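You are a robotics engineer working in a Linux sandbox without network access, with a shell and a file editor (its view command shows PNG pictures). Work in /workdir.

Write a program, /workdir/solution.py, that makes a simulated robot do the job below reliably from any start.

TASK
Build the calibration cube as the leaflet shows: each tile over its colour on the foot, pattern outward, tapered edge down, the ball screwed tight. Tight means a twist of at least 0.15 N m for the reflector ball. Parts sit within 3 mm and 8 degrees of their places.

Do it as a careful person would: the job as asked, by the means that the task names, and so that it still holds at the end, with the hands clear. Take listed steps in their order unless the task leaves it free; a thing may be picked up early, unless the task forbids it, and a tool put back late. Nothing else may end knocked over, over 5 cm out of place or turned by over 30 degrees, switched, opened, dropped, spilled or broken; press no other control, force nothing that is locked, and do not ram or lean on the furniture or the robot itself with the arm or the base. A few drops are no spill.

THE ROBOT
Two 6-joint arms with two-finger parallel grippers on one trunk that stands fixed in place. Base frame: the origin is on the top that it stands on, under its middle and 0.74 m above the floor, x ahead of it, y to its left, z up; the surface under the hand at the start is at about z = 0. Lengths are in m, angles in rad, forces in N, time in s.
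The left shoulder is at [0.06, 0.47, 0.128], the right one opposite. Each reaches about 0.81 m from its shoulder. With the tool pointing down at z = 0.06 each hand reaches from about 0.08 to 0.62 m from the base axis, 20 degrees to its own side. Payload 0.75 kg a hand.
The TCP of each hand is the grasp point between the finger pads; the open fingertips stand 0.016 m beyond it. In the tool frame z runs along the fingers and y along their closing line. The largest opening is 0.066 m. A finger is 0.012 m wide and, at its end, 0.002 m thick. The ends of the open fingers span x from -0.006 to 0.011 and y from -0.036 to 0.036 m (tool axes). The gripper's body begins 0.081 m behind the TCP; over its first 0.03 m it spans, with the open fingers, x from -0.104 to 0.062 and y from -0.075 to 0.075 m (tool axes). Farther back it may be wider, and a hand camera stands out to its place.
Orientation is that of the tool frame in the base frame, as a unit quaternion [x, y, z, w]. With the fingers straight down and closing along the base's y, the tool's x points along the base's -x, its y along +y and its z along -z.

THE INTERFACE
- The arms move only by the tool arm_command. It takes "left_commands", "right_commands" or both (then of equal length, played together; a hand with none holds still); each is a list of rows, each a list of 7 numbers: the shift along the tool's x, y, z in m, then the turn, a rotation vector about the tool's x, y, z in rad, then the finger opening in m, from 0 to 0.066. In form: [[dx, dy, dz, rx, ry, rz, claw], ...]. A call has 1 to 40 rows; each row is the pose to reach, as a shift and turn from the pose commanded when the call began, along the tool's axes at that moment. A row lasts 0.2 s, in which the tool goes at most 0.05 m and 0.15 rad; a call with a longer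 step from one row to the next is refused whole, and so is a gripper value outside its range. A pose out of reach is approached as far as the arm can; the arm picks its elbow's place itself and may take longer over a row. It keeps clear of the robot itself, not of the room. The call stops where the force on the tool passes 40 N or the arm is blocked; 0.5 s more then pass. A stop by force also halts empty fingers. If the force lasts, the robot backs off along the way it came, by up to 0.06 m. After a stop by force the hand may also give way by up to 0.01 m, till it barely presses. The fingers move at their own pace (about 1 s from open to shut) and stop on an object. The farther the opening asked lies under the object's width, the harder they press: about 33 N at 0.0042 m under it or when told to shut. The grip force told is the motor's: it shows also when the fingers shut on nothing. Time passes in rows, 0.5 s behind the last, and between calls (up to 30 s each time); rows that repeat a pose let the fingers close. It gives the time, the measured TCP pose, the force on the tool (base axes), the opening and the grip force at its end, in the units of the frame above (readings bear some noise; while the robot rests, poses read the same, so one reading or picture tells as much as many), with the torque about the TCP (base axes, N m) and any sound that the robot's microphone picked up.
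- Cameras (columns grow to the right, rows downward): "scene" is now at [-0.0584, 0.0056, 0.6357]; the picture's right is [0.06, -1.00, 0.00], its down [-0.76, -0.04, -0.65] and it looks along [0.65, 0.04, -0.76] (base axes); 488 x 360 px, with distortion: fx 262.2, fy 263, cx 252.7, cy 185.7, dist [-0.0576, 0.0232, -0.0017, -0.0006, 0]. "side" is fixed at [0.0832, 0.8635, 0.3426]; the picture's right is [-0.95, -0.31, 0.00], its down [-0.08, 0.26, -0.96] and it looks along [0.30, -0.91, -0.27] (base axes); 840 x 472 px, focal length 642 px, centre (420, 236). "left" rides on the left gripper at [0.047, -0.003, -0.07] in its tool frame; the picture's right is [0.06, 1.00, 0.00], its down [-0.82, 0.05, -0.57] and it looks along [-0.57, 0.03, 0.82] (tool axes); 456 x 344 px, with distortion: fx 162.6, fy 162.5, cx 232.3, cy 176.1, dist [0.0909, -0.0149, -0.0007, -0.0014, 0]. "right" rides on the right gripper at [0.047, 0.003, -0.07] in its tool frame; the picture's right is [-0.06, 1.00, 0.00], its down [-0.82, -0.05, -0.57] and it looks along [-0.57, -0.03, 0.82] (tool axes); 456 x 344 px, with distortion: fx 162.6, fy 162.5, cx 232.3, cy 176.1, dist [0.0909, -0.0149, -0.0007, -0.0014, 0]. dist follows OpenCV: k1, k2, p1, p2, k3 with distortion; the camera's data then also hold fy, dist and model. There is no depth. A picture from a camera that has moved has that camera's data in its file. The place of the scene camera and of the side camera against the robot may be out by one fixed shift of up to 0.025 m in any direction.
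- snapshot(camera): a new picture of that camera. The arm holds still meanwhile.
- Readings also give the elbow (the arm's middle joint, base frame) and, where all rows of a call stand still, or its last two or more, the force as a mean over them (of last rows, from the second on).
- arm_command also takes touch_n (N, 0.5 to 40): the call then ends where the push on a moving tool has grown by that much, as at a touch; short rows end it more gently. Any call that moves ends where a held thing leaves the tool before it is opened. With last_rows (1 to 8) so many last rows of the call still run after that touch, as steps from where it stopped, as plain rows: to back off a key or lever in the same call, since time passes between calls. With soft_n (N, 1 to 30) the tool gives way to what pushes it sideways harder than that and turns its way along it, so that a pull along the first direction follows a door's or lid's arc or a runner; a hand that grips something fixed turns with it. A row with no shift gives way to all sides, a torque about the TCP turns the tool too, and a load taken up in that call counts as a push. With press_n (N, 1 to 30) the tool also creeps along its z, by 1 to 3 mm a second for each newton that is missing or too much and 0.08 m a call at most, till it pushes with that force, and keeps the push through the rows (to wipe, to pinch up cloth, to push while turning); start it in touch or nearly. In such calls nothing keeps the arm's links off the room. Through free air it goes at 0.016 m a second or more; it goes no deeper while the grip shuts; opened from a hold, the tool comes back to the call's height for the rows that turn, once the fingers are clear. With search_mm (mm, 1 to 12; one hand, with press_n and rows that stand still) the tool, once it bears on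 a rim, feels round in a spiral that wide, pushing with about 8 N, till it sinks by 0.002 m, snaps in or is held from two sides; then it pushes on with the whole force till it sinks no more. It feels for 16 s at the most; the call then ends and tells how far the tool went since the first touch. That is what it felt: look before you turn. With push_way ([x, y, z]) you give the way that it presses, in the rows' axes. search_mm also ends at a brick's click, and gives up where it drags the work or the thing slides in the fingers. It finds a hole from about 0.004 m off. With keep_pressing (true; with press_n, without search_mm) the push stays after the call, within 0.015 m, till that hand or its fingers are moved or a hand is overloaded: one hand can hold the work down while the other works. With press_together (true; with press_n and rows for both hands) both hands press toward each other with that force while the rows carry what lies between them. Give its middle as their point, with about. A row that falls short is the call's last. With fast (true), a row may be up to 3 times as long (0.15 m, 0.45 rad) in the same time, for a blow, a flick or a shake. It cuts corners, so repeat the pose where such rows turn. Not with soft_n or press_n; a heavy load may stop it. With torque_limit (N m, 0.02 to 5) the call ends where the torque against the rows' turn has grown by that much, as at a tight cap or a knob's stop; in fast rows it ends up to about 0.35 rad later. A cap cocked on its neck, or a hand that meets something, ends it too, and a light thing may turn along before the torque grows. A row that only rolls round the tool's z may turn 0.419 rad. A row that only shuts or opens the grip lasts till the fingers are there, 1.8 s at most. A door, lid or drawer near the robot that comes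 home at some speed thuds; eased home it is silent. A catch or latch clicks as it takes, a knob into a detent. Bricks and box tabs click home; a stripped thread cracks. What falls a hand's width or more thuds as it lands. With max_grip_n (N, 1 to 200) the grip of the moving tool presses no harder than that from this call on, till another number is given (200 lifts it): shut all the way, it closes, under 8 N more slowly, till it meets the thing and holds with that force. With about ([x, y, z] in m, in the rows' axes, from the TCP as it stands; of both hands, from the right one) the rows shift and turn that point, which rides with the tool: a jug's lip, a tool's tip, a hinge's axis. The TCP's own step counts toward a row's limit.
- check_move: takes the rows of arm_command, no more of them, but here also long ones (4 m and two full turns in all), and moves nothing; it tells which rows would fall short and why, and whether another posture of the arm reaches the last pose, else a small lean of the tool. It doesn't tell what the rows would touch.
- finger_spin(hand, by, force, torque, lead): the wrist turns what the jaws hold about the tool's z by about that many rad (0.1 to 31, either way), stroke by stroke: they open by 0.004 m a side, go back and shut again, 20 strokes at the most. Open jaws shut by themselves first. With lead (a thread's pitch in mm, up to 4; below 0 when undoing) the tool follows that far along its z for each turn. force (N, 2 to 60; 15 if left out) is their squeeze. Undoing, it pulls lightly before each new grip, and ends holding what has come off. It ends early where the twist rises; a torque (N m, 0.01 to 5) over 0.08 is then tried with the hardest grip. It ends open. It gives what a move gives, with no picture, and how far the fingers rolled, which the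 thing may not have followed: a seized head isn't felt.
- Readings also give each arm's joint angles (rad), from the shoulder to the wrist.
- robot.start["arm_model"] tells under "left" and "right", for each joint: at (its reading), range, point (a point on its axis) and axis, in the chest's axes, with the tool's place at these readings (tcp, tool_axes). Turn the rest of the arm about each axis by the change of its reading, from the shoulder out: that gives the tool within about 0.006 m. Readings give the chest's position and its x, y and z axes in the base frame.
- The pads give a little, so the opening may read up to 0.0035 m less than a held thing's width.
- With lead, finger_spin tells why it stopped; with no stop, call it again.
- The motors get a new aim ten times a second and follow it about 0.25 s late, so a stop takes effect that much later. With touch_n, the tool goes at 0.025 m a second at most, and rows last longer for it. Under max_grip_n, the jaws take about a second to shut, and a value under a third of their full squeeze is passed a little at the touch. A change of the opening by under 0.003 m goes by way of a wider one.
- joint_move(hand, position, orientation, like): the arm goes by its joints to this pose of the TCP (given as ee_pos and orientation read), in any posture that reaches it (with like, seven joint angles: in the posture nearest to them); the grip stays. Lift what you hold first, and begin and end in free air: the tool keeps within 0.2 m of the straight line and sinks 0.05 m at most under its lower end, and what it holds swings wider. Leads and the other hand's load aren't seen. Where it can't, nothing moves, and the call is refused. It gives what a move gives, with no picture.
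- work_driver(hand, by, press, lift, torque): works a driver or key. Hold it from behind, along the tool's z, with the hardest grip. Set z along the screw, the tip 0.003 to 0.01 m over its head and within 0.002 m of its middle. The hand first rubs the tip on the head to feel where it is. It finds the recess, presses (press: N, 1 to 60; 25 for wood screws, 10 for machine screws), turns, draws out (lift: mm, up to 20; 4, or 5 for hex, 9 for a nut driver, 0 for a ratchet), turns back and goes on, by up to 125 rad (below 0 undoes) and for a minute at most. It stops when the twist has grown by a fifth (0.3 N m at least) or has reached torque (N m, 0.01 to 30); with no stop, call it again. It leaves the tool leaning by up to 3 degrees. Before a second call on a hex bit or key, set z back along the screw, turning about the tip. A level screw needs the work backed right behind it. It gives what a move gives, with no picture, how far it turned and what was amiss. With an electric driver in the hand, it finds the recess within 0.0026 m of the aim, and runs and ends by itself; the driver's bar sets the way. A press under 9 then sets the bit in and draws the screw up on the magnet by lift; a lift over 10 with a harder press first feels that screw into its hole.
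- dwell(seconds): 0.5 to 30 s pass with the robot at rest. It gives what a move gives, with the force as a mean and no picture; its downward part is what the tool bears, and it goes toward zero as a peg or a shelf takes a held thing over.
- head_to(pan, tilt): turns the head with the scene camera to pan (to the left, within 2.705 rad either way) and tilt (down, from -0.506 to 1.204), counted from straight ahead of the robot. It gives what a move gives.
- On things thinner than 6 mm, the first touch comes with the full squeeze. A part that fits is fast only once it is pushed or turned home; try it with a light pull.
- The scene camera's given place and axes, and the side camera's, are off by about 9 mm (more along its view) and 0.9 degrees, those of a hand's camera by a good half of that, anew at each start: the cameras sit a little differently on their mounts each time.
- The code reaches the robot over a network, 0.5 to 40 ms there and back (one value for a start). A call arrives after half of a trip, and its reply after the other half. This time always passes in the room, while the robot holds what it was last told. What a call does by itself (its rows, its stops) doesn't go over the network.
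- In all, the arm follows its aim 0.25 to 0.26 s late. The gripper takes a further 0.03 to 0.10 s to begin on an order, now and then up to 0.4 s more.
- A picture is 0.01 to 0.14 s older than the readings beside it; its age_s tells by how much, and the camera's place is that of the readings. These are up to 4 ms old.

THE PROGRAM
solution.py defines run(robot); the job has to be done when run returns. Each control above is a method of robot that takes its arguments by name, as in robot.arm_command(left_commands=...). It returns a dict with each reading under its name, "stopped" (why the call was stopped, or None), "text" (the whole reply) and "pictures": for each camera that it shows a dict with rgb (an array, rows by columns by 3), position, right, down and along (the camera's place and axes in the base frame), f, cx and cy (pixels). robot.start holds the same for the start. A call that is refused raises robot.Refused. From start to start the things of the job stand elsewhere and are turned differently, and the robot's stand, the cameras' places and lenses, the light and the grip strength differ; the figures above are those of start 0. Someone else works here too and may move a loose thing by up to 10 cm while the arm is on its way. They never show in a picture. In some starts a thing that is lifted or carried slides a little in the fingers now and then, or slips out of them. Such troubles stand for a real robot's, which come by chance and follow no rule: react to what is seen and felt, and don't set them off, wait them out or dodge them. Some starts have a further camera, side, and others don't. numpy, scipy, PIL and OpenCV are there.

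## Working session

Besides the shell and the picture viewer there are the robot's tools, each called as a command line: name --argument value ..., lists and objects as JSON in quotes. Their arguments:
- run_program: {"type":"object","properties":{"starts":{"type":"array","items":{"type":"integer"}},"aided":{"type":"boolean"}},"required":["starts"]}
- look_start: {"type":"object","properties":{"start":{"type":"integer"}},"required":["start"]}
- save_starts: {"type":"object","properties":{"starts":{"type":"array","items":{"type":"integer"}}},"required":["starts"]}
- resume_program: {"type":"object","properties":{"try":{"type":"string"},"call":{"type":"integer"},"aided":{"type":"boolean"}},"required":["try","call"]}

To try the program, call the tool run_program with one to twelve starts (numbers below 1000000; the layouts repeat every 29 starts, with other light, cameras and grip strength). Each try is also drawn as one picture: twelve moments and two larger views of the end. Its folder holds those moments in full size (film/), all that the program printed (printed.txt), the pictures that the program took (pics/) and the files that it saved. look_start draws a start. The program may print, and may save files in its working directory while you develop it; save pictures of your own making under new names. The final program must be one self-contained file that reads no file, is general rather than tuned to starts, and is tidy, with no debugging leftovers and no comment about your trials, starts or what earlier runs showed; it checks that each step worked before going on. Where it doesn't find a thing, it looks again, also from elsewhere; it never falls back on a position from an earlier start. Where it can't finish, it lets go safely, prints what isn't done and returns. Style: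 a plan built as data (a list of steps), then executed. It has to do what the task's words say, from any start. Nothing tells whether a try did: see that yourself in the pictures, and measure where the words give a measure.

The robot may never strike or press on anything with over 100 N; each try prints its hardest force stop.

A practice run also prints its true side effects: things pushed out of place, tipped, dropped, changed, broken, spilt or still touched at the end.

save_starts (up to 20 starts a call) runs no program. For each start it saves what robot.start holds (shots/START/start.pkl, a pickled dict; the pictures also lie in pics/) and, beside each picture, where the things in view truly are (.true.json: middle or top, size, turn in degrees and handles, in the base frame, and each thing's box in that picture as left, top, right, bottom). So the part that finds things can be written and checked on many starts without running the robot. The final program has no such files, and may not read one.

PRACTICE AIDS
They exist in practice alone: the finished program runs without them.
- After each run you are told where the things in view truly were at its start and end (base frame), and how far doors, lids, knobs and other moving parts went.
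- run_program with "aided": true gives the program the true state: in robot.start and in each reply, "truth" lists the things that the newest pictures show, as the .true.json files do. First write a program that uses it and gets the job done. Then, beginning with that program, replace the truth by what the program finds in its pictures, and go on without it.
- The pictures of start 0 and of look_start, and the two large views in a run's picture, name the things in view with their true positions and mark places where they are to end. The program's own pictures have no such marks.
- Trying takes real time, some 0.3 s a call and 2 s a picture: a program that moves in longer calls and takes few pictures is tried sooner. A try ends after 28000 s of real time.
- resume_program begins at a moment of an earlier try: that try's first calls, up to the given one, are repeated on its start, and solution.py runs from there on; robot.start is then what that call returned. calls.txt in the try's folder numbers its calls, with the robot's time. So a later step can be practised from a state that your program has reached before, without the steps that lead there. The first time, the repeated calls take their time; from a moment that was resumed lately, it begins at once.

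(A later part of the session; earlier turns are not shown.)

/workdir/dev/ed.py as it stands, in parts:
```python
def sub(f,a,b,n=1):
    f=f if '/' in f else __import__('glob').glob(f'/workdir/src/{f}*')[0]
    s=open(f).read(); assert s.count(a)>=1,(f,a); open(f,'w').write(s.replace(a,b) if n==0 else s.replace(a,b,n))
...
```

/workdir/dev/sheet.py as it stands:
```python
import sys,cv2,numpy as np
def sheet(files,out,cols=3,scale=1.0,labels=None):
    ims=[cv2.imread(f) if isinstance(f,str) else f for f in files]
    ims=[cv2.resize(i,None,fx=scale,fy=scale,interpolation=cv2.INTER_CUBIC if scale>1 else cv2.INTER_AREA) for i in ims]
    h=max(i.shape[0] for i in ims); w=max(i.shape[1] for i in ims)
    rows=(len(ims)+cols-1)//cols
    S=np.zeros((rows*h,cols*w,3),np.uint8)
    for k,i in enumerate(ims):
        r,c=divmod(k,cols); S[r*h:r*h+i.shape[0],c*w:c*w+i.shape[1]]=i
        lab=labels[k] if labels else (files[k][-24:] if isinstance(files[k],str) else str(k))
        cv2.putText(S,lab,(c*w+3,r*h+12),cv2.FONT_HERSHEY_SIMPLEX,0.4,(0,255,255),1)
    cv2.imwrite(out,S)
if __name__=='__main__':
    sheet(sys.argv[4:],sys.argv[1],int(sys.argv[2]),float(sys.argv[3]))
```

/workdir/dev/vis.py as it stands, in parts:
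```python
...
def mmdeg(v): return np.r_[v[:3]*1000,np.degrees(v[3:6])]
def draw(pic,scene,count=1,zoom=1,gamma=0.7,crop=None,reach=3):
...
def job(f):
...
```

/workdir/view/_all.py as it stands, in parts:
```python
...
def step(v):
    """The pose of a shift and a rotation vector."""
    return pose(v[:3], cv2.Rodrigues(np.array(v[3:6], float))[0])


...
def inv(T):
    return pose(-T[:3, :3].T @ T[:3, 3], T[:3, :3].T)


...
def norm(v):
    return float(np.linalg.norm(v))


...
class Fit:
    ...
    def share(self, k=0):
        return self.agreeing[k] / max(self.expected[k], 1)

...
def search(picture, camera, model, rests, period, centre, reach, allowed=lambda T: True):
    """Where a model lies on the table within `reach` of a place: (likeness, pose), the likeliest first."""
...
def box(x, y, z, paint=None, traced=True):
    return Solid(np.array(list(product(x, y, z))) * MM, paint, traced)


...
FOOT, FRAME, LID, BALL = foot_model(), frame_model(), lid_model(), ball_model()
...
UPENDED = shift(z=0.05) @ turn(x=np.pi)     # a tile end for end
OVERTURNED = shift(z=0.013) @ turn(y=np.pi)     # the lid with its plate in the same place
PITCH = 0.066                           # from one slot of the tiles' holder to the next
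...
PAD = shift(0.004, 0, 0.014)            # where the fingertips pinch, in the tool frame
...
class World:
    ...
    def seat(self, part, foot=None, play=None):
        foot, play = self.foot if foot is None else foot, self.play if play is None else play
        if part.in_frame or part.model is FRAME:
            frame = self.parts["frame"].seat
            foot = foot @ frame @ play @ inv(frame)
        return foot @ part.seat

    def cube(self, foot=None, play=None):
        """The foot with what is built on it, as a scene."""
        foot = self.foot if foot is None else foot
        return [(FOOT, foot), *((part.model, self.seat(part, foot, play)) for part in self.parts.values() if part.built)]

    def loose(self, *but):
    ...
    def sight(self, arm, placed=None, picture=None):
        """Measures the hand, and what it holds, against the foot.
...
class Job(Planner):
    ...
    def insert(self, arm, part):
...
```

```bash
cd /workdir; cat > view/t4.py <<'E'
import glob,re,numpy as np
for f in sorted(glob.glob('/workdir/runs/0[23]*/log.txt')):
    if int(f.split('/')[-2][:3])<24: continue
    on=False; out=[]
    for l in open(f):
        if '=====' in l:
            on='lid' in l
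            if on and out: out.append('||')
        if on and ' bring ' in l and 'seen [' in l:
            F=np.array(re.search(r'F \[([^\]]*)\]',l)[1].split(','),float)
            m=np.array(re.search(r'seen \[([^\]]*)\]',l)[1].split(),float); h=float(l.split(' bring ')[1].split()[0])
            if h<31: out.append(f"{'g' if 'guided' in l else 'F'}{h:.0f}>{m[2]:.0f}({np.linalg.norm(m[:2]):.1f}{',%dN'%np.linalg.norm(F) if np.linalg.norm(F)>8 else ''})")
    if out: print(f.split('/')[-2],*out)
E
python3 view/t4.py
```

```text
024_start10 g25>27(0.8) || || || || g31>33(0.4) g26>31(1.7) g24>26(0.7) || g22>26(0.5) g19>22(0.8) g16>21(1.2) g14>19(0.8) g12>15(0.7) || g22>24(0.6) g17>18(0.7) g12>12(0.2) F9>11(0.3) g0>0(0.2)
024_start11 g30>36(1.2) g29>32(0.7) g24>29(1.4) g22>30(0.7) g22>21(1.6,8N) || g29>32(1.7) || g30>28(1.0) || g27>30(0.2) g24>30(1.3,8N) g25>22(1.0) || || g20>19(0.3) g12>14(0.7) g9>13(1.1) F9>15(2.1) F9>4(0.1) g-3>-0(0.9)
024_start12 g28>31(0.9) || g29>32(0.6) || || g28>31(0.3) || g22>30(1.2) g22>30(1.0) g22>25(1.9) g18>25(0.2) g18>24(0.6) g17>24(0.8) g22>22(1.1) g15>22(0.2) g14>19(0.3) g12>18(0.1) g11>15(1.2) g9>11(2.1) F9>21(2.5,10N) F9>8(1.9) F9>10(0.2) g0>10(0.4,11N) g0>10(0.5,13N) g0>10(0.3,8N) g0>10(0.2,9N) g0>10(0.2,12N) F9>10(0.2) g0>10(0.6,16N) g0>10(0.4,13N) g0>10(0.4,12N) g0>10(0.5,13N) g0>9(2.0,13N) F9>9(0.8) g0>3(1.3) g-3>-0(0.8)
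024_start13 g28>28(0.6) || g27>31(0.7) || || g30>29(0.3) || g22>25(0.3) g18>18(0.8) g12>15(0.5) g9>13(0.2) F9>13(1.2) F9>13(0.7) g0>2(0.0) g-3>0(0.7)
024_start14 g29>28(0.4) || g30>34(0.9) g28>33(1.0) || g27>28(0.7) || || g27>31(0.8) || g22>24(1.0) g17>20(0.2) g13>15(0.6) g9>10(0.7) F9>13(0.5) g0>2(0.3) g-3>0(0.2,8N)
024_start15 g29>29(0.5) || g30>31(0.4) || g30>34(1.5) || g29>29(0.9) || g19>18(1.6) g11>17(0.9) g10>8(0.7) F9>9(0.1) g0>3(0.6) g-3>0(0.3)
024_start8 g29>33(0.6) g29>32(0.7) || g29>32(0.9) || || g28>30(0.4) || g22>27(1.8) g20>24(1.0) g17>22(0.9) g15>18(0.4) g11>16(0.7) g9>15(0.4) g9>15(0.5) g9>10(0.6) F9>15(1.0) F9>13(0.6) g0>4(1.2) g-3>-0(1.2)
024_start9 g28>26(0.5) || g30>30(0.5) || || g28>31(0.7) g26>30(0.9) || g22>22(0.5) g15>17(0.9) g10>4(0.9) F9>6(0.4) g-1>0(0.9,9N)
026_start11 g30>34(0.2) g27>30(0.9) g23>28(1.3) g21>22(0.6) || g29>34(0.5) g29>33(0.5) || || g29>31(0.4) || g22>22(0.8) g15>16(2.0,10N) g9>3(0.4) F9>8(0.3) g0>1(0.2)
026_start12 g26>31(0.5) g24>27(0.2) || || || g28>31(0.9) || g22>28(1.1) g21>26(1.4) g19>24(0.3) g17>22(0.8) g15>18(1.2) g12>15(0.9) g9>13(0.7) F9>12(2.9) F9>21(1.2,10N) F9>10(1.0) g0>-0(0.6)
026_start15 g28>27(0.8) || g29>32(0.8) || || g30>28(1.0) || || g22>20(0.1) g13>15(0.4) g9>8(0.1) F9>9(0.3) g0>4(0.4) g-3>0(0.2)
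026_start9 g31>31(0.9) g24>24(0.7) || g30>31(0.6) g24>26(0.7) || g30>33(0.7) g28>28(0.2) || g30>34(1.5) g27>30(0.9) g23>28(0.5) g22>26(0.4) || g22>20(1.3) g13>16(1.0) g9>5(0.3) F9>6(1.0) F9>6(0.6) g-1>1(0.5)
028_start16 g31>31(0.6) g24>26(0.5) g19>19(0.5) g12>12(0.5) || || g28>28(0.4) || g24>20(1.2) || g27>32(0.7) g25>36(1.6) g25>28(2.4) g23>22(1.1) || || g22>25(1.2) g18>18(1.0) g11>15(0.8) g9>10(0.6) F9>10(0.6) g0>2(0.5) g-3>-0(0.5,8N)
028_start17 g28>22(0.6) || || || || || g30>27(0.7) g20>22(1.0) || || g22>21(0.8) g14>17(1.5) g10>16(1.3) g9>17(1.4) ||
029_start18 g22>21(1.2) g14>16(0.2) g9>11(0.8) F9>10(1.2) F9>11(0.3) g0>3(0.5) g-3>-1(0.5)
029_start20 g20>23(1.3) g16>11(1.1) F9>12(1.0) F9>8(1.4) F9>21(2.4,8N) g0>21(2.5,19N) g0>3(0.4) g-3>-1(0.4)
029_start21 g22>27(0.8) g20>22(0.9) g15>16(0.4) g9>11(0.4) F9>11(0.4) g0>2(0.8) g-3>0(0.8)
030_start22 g21>20(0.8) g12>11(1.2) F9>9(0.9) F9>9(0.7) g0>2(0.2) g-3>1(0.2)
030_start26 g22>22(1.6) g15>16(1.0) g9>10(1.2) F9>9(0.7) g0>1(0.5)
032_start40 g29>30(1.6) || g30>36(0.7) g30>28(0.6) || || g28>28(1.3) || g20>18(0.3) g11>11(0.5) F9>9(0.9) F9>11(0.7) g0>2(0.4) g-3>0(0.4)
032_start41 g30>30(1.1) || || g29>36(0.5) g29>37(2.0) g30>34(1.1) || || g20>26(1.4) g19>25(1.2) g18>20(0.9) g12>16(0.6) g9>16(0.7) g9>14(0.3) g9>12(0.4) F9>12(1.8) F9>21(2.2) F9>9(1.1) g0>1(1.7)
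032_start43 g29>28(0.2) || g30>30(1.3) || || || || || ||
032_start44 g30>30(0.2) || g28>30(0.2) || g30>31(0.4) || || g21>18(0.6) g11>14(1.0) g9>12(0.3) F9>10(0.7) g0>-0(0.7)
032_start45 g30>36(1.4) g29>36(0.6) g29>27(0.6) || g30>33(0.6,8N) g28>28(0.7,10N) || || || || || || ||
032_start46 g29>28(1.9) || || || || g22>26(1.3) g19>19(2.2) g12>16(1.7) g9>13(0.7) F9>16(0.9) F9>15(1.0) F9>9(0.2) g0>-1(0.6)
033_start43 g29>32(0.4) || g29>34(0.7) || || || g30>31(1.2) || g20>18(0.5) g11>12(0.9) F9>11(0.5) g0>0(0.1)
033_start45 g28>29(0.7) || g29>36(1.0) g29>32(0.6) g28>29(1.3) || || g28>29(0.7,9N) || g22>23(1.6) g16>15(1.0) g9>9(0.4) F9>10(0.4) g0>-0(0.3)
033_start55 g27>26(0.5) || g28>21(1.2) || g25>22(0.5) || g22>19(0.5) g12>10(1.0) F9>14(1.9) F9>21(1.9,15N) F9>11(1.4) g0>11(1.7,20N) g0>11(1.6,21N) g0>11(1.5,23N) g0>11(0.1,24N) g0>11(0.3,22N) F9>5(1.0) F9>1(0.5) F9>2(0.2) g-3>-0(0.4)
033_start57 g29>33(0.8) g28>32(0.5) || g22>24(1.2) g17>12(0.9) F9>10(0.8) F9>10(0.2) g0>-0(0.6)
033_start58 g28>25(0.0) || g28>30(0.5) || || || || || g31>35(0.5) g28>34(0.3) g28>32(0.1) || g22>25(1.8) g18>12(0.5) F9>10(0.3) g0>2(0.4) g-3>-1(0.2)
033_start64 g28>29(1.5) || g28>28(0.5) || || g31>33(0.3,8N) g26>32(0.4,10N) g25>28(0.3) g23>26(0.1) || g22>22(0.9) g15>20(0.6) g12>16(0.4) g9>12(0.7) F9>12(0.6) g0>7(1.0) g-0>3(4.4) g-3>2(0.2,15N) g-3>1(2.8,13N)
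034_start55 g28>30(0.8) || g31>28(0.7) || g26>27(0.9) || g30>37(0.6,8N) g28>26(0.1) || g22>20(0.1) g13>14(2.1) g9>11(1.2) F9>9(1.0) F9>5(0.3) g-2>1(0.4)
034_start58 g28>27(0.3) || g28>25(0.5,8N) || || || g22>21(1.3) g14>7(0.7) F9>11(0.7) g0>0(0.2)
034_start59 g30>30(0.7) || || g29>31(0.5) || g22>29(2.4) g22>25(1.4) g18>21(2.7,8N) g14>22(2.5) g14>21(1.7) g14>16(0.8) g9>15(0.5) g9>14(0.5) g9>13(0.6) F9>15(0.2) g0>3(1.8) g-3>0(0.8,10N)
034_start60 g30>29(1.2) || || || || g21>22(1.3) g15>7(0.9) F9>13(1.2) F9>13(0.5) g0>3(0.4) g-3>1(0.7)
034_start61 g28>28(0.6) || g29>34(0.5) g28>31(0.7) || g28>30(1.3) || || g22>25(0.9) g18>21(0.8) g14>13(0.1) F9>19(0.5) g0>6(0.8) g-1>2(0.1) g-3>0(1.7)
034_start66 g30>31(0.3) g27>28(0.8) || g28>31(0.4) || g29>28(0.4,8N) || g30>30(1.3) || g20>20(0.6) g13>13(2.1) F9>26(5.7,9N) F9>26(5.4,12N) F9>26(4.6,19N) g0>26(5.1,30N) g0>26(4.8,28N) g0>2(1.4,21N) g-3>1(1.5,16N)
037_start130 g29>33(0.6) || || || || || || ||
039_start133 g28>31(1.0) || g28>28(1.4) || g29>31(0.7) || || g20>24(7.9) || g22>24(0.7) g17>18(8.8) g11>19(4.7,17N) g11>21(1.7,13N) || || || ||
```

```bash
cd /workdir; cat dev/ed.py; python3 - <<'E'
import sys; sys.path.insert(0,'dev')
from ed import *
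sub('30','''OVERTURNED = shift''','''SHADE = [box((-22, 22), (-22, 22), (66, 111))]      # the dark inside the four tiles, in the foot's axes
OVERTURNED = shift''')
sub('60','''        return [(FOOT, foot), *((part.model, self.seat(part, foot, play)) for part in self.parts.values() if part.built)]
''','''        built = [(part.model, self.seat(part, foot, play)) for part in self.parts.values() if part.built]
        return [(FOOT, foot), *built, *[(SHADE, foot)] * all(part.built for part in self.parts.values() if part.is_tile)]
''')
E
cat > view/t5.py <<'E'
import sys; sys.path.insert(0,'/workdir/dev')
import vis,re
from vis import *
SH=list(SHADE)
for run in sys.argv[1:]:
    on=False; names=[]
    for l in open(f'runs/{run}/log.txt'):
        if '=====' in l: on='the lid' in l
        m=re.search(r'fit (s\d+) (\d+/\d+ ){3}',l)
        if on and m and m[1] not in names: names.append(m[1])
    for n in names:
        line=[]
        for shade in (0,1):
            try: J=job(f'runs/{run}/{n}.pkl')
            except Exception as e: print(e); break
            a=J.arm
            if not a.held: break
            vis.SHADE[:]=SH if shade else [box((0,1),(0,1),(1,2))]
            out=[]; _f=fit
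            def spy(views,*x,**k):
                r=_f(views,*x,**k); out.append(r); return r
            vis.fit=spy
            try: J.sight(a,picture=J.pic)
            except Trouble as e: pass
            vis.fit=_f
            line.append(' '.join(f"{r.share(1):.2f}/{r.expected[1]} f{r.share(2):.2f}/{r.expected[2]} d{norm(r.x[12:15])*1000:.1f}" for r in out[:2]))
        if line: print(run,n,'  ==>  '.join(line))
E
OMP_NUM_THREADS=1 python3 view/t5.py 039_start133 033_start64 034_start59 & OMP_NUM_THREADS=1 python3 view/t5.py 034_start66 033_start55 028_start17 034_start60 > view/o2.txt; wait; cat view/o2.txt
```

```text
def sub(f,a,b,n=1):
    f=f if '/' in f else __import__('glob').glob(f'/workdir/src/{f}*')[0]
    s=open(f).read(); assert s.count(a)>=1,(f,a); open(f,'w').write(s.replace(a,b) if n==0 else s.replace(a,b,n))
def between(f,a,b,new):
    """replace from the start of a up to (not including) b"""
    f=f if '/' in f else __import__('glob').glob(f'/workdir/src/{f}*')[0]
    s=open(f).read(); i=s.index(a); j=s.index(b,i+1) if b else len(s); open(f,'w').write(s[:i]+new+s[j:])
039_start133 s073 0.71/128 f0.93/168 d0.3  ==>  0.88/104 f0.95/155 d0.3
039_start133 s074 0.65/124 f0.88/182 d0.1  ==>  0.84/96 f0.91/170 d0.1
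039_start133 s075 0.60/120 f0.88/193 d0.9  ==>  0.80/84 f0.89/189 d0.1
039_start133 s076 0.63/117 f0.88/189 d1.2  ==>  0.83/88 f0.92/177 d1.2
039_start133 s077 0.59/116 f0.89/194 d0.2 0.61/119 f0.88/194 d1.0  ==>  0.81/86 f0.91/188 d0.3
039_start133 s078 0.51/103 f0.94/204 d2.1 0.63/141 f0.94/191 d9.0  ==>  0.66/80 f0.94/202 d2.1
039_start133 s079 0.60/152 f0.92/170 d4.4 0.41/111 f0.91/185 d2.6  ==>  0.54/89 f0.91/182 d2.9 0.59/87 f0.90/188 d8.9
039_start133 s081 0.97/118 f0.82/159 d4.7  ==>  0.97/120 f0.88/129 d4.7
039_start133 s082 0.87/120 f0.87/165 d0.2  ==>  0.96/108 f0.93/135 d0.2
039_start133 s083 0.83/116 f0.80/171 d0.3  ==>  0.95/100 f0.86/140 d0.3
039_start133 s084 0.81/117 f0.82/166 d0.1  ==>  0.94/101 f0.87/138 d0.1
039_start133 s085 0.78/117 f0.86/182 d0.1  ==>  0.93/98 f0.90/155 d0.1
039_start133 s086 0.67/111 f0.82/198 d0.3  ==>  0.83/88 f0.87/177 d0.3
039_start133 s087 0.57/115 f0.81/235 d0.1 0.58/129 f0.88/201 d9.7  ==>  0.70/94 f0.86/221 d0.1
039_start133 s088 0.62/141 f0.94/188 d1.4  ==>  0.53/111 f0.95/188 d1.2 0.49/110 f0.92/189 d1.3
039_start133 s089 0.49/144 f0.40/186 d0.4 0.50/123 f0.89/168 d1.0  ==>  0.42/118 f0.43/179 d0.3 0.45/91 f0.66/179 d2.5
039_start133 s090 0.49/142 f0.41/184 d0.9 0.41/136 f0.54/161 d5.1  ==>  0.47/120 f0.42/167 d2.1 0.34/123 f0.65/152 d1.5
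039_start133 s098 0.62/116 f0.11/90 d1.1 0.56/119 f0.23/93 d1.3  ==>  0.59/108 f0.15/75 d1.0 0.59/111 f0.30/81 d1.2
039_start133 s100 0.68/119 f0.08/86 d0.2 0.49/118 f0.22/89 d1.8  ==>  0.62/110 f0.05/81 d0.6 0.55/111 f0.25/80 d1.7
033_start64 s092 0.89/125 f0.76/85 d0.5  ==>  1.00/112 f0.86/49 d0.6
033_start64 s093 0.89/112 f0.82/78 d0.1  ==>  0.94/106 f0.90/68 d0.2
033_start64 s094 0.89/114 f0.82/84 d0.1  ==>  0.93/107 f0.86/77 d0.1
033_start64 s095 0.85/111 f0.87/89 d0.1  ==>  0.93/101 f0.89/85 d0.0
033_start64 s096 0.85/112 f0.81/91 d0.1  ==>  0.93/102 f0.86/86 d0.1
033_start64 s097 0.82/105 f0.90/98 d0.1  ==>  0.91/95 f0.91/92 d0.1
033_start64 s098 0.88/90 f0.98/100 d0.1  ==>  0.93/85 f0.98/99 d0.1
033_start64 s099 0.83/96 f0.92/106 d0.0  ==>  0.88/91 f0.93/105 d0.0
033_start64 s100 0.87/124 f1.00/92 d2.5  ==>  0.87/124 f1.00/92 d2.5
033_start64 s101 0.74/122 f1.00/95 d4.0  ==>  0.74/122 f1.00/95 d4.0
033_start64 s102 0.75/89 f1.00/101 d1.6  ==>  0.75/89 f1.00/101 d1.6
033_start64 s103 0.83/84 f1.00/104 d3.4  ==>  0.83/84 f1.00/104 d3.4
034_start59 s082 0.90/91 f0.98/178 d0.4  ==>  0.99/83 f0.99/175 d0.4
034_start59 s083 0.89/87 f0.98/203 d0.2  ==>  0.99/78 f1.00/199 d0.2
034_start59 s084 0.81/85 f0.97/232 d1.9  ==>  0.92/75 f0.98/228 d1.9
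034_start59 s085 0.81/107 f0.96/232 d1.2  ==>  0.90/97 f0.98/226 d1.2
034_start59 s086 0.87/87 f0.96/196 d1.0  ==>  0.97/78 f0.98/192 d1.0
034_start59 s087 0.84/81 f0.96/206 d2.4  ==>  0.94/72 f0.98/202 d2.4
034_start59 s088 0.74/84 f0.96/219 d2.1  ==>  0.85/73 f0.98/215 d2.1
034_start59 s089 0.62/105 f0.90/218 d4.6  ==>  0.70/93 f0.92/212 d4.6
034_start59 s090 0.78/121 f0.92/194 d0.9  ==>  0.96/98 f0.97/185 d0.9
034_start59 s091 0.71/103 f0.92/216 d0.1  ==>  0.92/79 f0.96/206 d0.1
034_start59 s092 0.78/91 f0.93/203 d0.1  ==>  0.91/78 f0.95/199 d0.1
034_start59 s093 0.79/91 f0.94/222 d0.1  ==>  0.94/77 f0.95/220 d0.1
034_start59 s094 0.80/90 f0.95/225 d0.0  ==>  0.95/77 f0.97/221 d0.0
034_start59 s095 0.81/98 f0.95/218 d0.1  ==>  0.93/85 f0.96/216 d0.1
034_start59 s096 0.80/86 f0.96/239 d0.3  ==>  0.95/73 f0.97/236 d0.3
034_start59 s097 0.91/97 f0.97/220 d2.2  ==>  0.91/97 f0.97/220 d2.2
034_start59 s098 0.98/82 f0.97/249 d1.7  ==>  0.98/82 f0.97/249 d1.7
034_start66 s083 0.81/125 f0.97/197 d1.2  ==>  0.86/116 f0.98/193 d1.2
034_start66 s084 0.86/121 f0.98/211 d1.3  ==>  0.95/110 f0.99/207 d1.3
034_start66 s085 0.84/116 f0.98/212 d0.1  ==>  0.93/105 f0.99/209 d0.1
034_start66 s086 0.75/110 f0.97/200 d1.1  ==>  0.81/101 f0.97/200 d1.1
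034_start66 s087 0.84/94 f0.99/205 d2.6  ==>  0.84/94 f0.99/205 d2.6
034_start66 s088 0.78/104 f0.96/216 d2.7  ==>  0.94/84 f0.97/205 d2.6
034_start66 s089 0.78/114 f0.96/208 d0.1  ==>  1.00/87 f0.97/198 d0.4
034_start66 s090 0.75/112 f0.95/194 d0.1  ==>  0.98/86 f0.97/185 d0.3
034_start66 s091 0.80/114 f0.94/193 d0.1  ==>  0.97/87 f0.96/184 d0.4
034_start66 s092 0.70/119 f0.92/177 d0.2  ==>  0.91/89 f0.95/170 d0.4
034_start66 s093 0.81/97 f0.96/214 d0.7  ==>  0.81/97 f0.96/214 d0.7
034_start66 s094 0.99/75 f0.98/206 d0.5  ==>  0.99/75 f0.98/206 d0.5
033_start55 s078 0.94/100 f0.88/100 d0.4  ==>  1.00/94 f0.95/93 d0.5
033_start55 s079 0.93/104 f0.93/105 d0.0  ==>  0.99/98 f0.96/100 d0.0
033_start55 s080 0.96/90 f0.94/106 d0.1  ==>  1.00/86 f0.96/103 d0.1
033_start55 s081 0.99/79 f0.98/93 d0.0  ==>  1.00/78 f0.98/93 d0.0
033_start55 s082 0.92/113 f1.00/89 d2.1  ==>  0.92/113 f1.00/89 d2.1
033_start55 s083 0.84/116 f0.99/85 d1.3  ==>  0.84/116 f0.99/85 d1.3
033_start55 s084 0.97/91 f0.92/99 d3.1  ==>  1.00/88 f0.95/95 d3.1
033_start55 s085 0.88/114 f0.98/92 d2.9  ==>  0.88/114 f0.98/92 d2.9
033_start55 s086 0.87/115 f1.00/89 d0.1  ==>  0.87/115 f1.00/89 d0.1
033_start55 s087 0.85/115 f0.99/92 d0.1  ==>  0.85/115 f0.99/92 d0.1
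033_start55 s088 0.85/117 f1.00/92 d0.1  ==>  0.85/117 f1.00/92 d0.1
033_start55 s089 0.85/116 f0.99/91 d0.1  ==>  0.85/116 f0.99/91 d0.1
033_start55 s090 0.89/118 f0.96/98 d0.4  ==>  0.89/118 f0.96/98 d0.4
033_start55 s091 0.96/112 f0.97/97 d1.9  ==>  0.96/112 f0.97/97 d1.9
033_start55 s092 1.00/90 f0.98/91 d0.5  ==>  1.00/90 f0.98/91 d0.5
033_start55 s093 1.00/107 f0.97/96 d0.1  ==>  1.00/107 f0.97/96 d0.1
033_start55 s094 1.00/108 f1.00/95 d0.0  ==>  1.00/108 f1.00/95 d0.0
028_start17 s090 0.90/115 f0.96/112 d0.0  ==>  0.90/115 f0.96/112 d0.0
028_start17 s091 0.89/96 f0.97/143 d0.1  ==>  0.89/96 f0.97/143 d0.1
028_start17 s092 0.79/96 f0.98/184 d0.0  ==>  0.79/96 f0.98/184 d0.0
028_start17 s093 0.83/94 f0.98/166 d0.1  ==>  0.83/94 f0.98/166 d0.1
028_start17 s094 0.84/93 f0.98/165 d0.1  ==>  0.84/93 f0.98/165 d0.1
028_start17 s095 0.71/87 f0.98/191 d0.1  ==>  0.71/87 f0.98/191 d0.1
028_start17 s096 0.74/86 f0.98/191 d0.4  ==>  0.74/86 f0.98/191 d0.4
028_start17 s097 0.80/74 f0.98/197 d0.2  ==>  0.80/74 f0.98/197 d0.2
028_start17 s098 0.97/92 f1.00/227 d1.6  ==>  0.97/92 f1.00/227 d1.6
034_start60 s082 0.94/84 f0.97/131 d0.2  ==>  1.00/79 f0.97/129 d0.2
034_start60 s083 0.94/105 f0.97/163 d0.1  ==>  1.00/99 f0.97/160 d0.1
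034_start60 s084 0.97/96 f0.97/153 d1.4  ==>  0.97/96 f0.97/153 d1.4
034_start60 s085 0.99/68 f0.98/175 d0.5  ==>  0.99/68 f0.98/175 d0.5
034_start60 s086 0.96/117 f0.98/178 d1.1  ==>  0.96/117 f0.98/178 d1.1
034_start60 s087 0.84/75 f0.99/171 d4.1  ==>  0.84/75 f0.99/171 d4.1
034_start60 s088 0.93/81 f0.98/184 d1.0  ==>  0.93/81 f0.98/184 d1.0
034_start60 s089 0.85/81 f0.98/163 d0.6  ==>  0.85/81 f0.98/163 d0.6
034_start60 s090 0.98/47 f0.99/165 d1.4  ==>  0.98/47 f0.99/165 d1.4
034_start60 s091 0.96/46 f1.00/163 d0.3  ==>  0.96/46 f1.00/163 d0.3
```

```bash
cd /workdir; cat > view/t.py <<'E'
import sys; sys.path.insert(0,'/workdir/dev')
import vis
from vis import *
ims=[]
for run,n in [('033_start64',99),('033_start64',100),('033_start64',101),('033_start64',103),('034_start59',89),('034_start60',87)]:
    J=job(f'runs/{run}/s{n:03d}.pkl'); a=J.arm; pic=J.pic
    out=[]
    _f=fit
    def spy(views,*x,**k):
        r=_f(views,*x,**k); out.append((views,r)); return r
    vis.fit=spy
    try: J.sight(a,picture=pic)
    except Trouble as e: print(e)
    vis.fit=_f
    views,r=out[0]
    a.hold=inv(PAD@step(r.x[12:])@inv(PAD))@a.hold
    sc=views(r.x)[0][1]; print(n,r.agreeing,r.expected,mmdeg(r.x[12:]),[ (t['centre'],t['tilt'],t['yaw']) for t in J.truth if 'lid' in t['name']])
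    ims.append(draw(pic,[sc[1],sc[0],*sc[2:]],1,zoom=1.5,crop=(300,0,680,380),gamma=.55))
sheet(ims,'view/a.png',3,0.9)
E
python3 view/t.py
```

```text
99 [55, 80, 98] [55, 91, 105] [-0.003  0.015 -0.002 -0.037 -0.05  -0.053] [([0.288, 0.078, 0.134], 1, -92.0)]
100 [56, 108, 92] [56, 124, 92] [ 1.884 -0.37  -1.651 -0.764 -1.567  0.254] [([0.288, 0.078, 0.128], 1, -92.0)]
101 [65, 90, 95] [66, 122, 95] [ 3.22  -0.148 -2.315  1.476 -3.486  0.309] [([0.288, 0.079, 0.124], 1, -93.0)]
103 [71, 70, 104] [77, 84, 104] [-2.638  0.32   2.09  -0.555  1.841 -0.976] [([0.288, 0.086, 0.125], 4, -91.0)]
89 [104, 65, 196] [105, 93, 212] [-0.65  -0.476  4.479  2.117  2.012 -2.062] [([0.239, -0.074, 0.144], 2, -176.0)]
87 [246, 63, 169] [254, 75, 171] [-0.734  0.433  4.028  0.536 -4.398 -2.333] [([0.237, -0.022, 0.131], 3, -85.0)]
```

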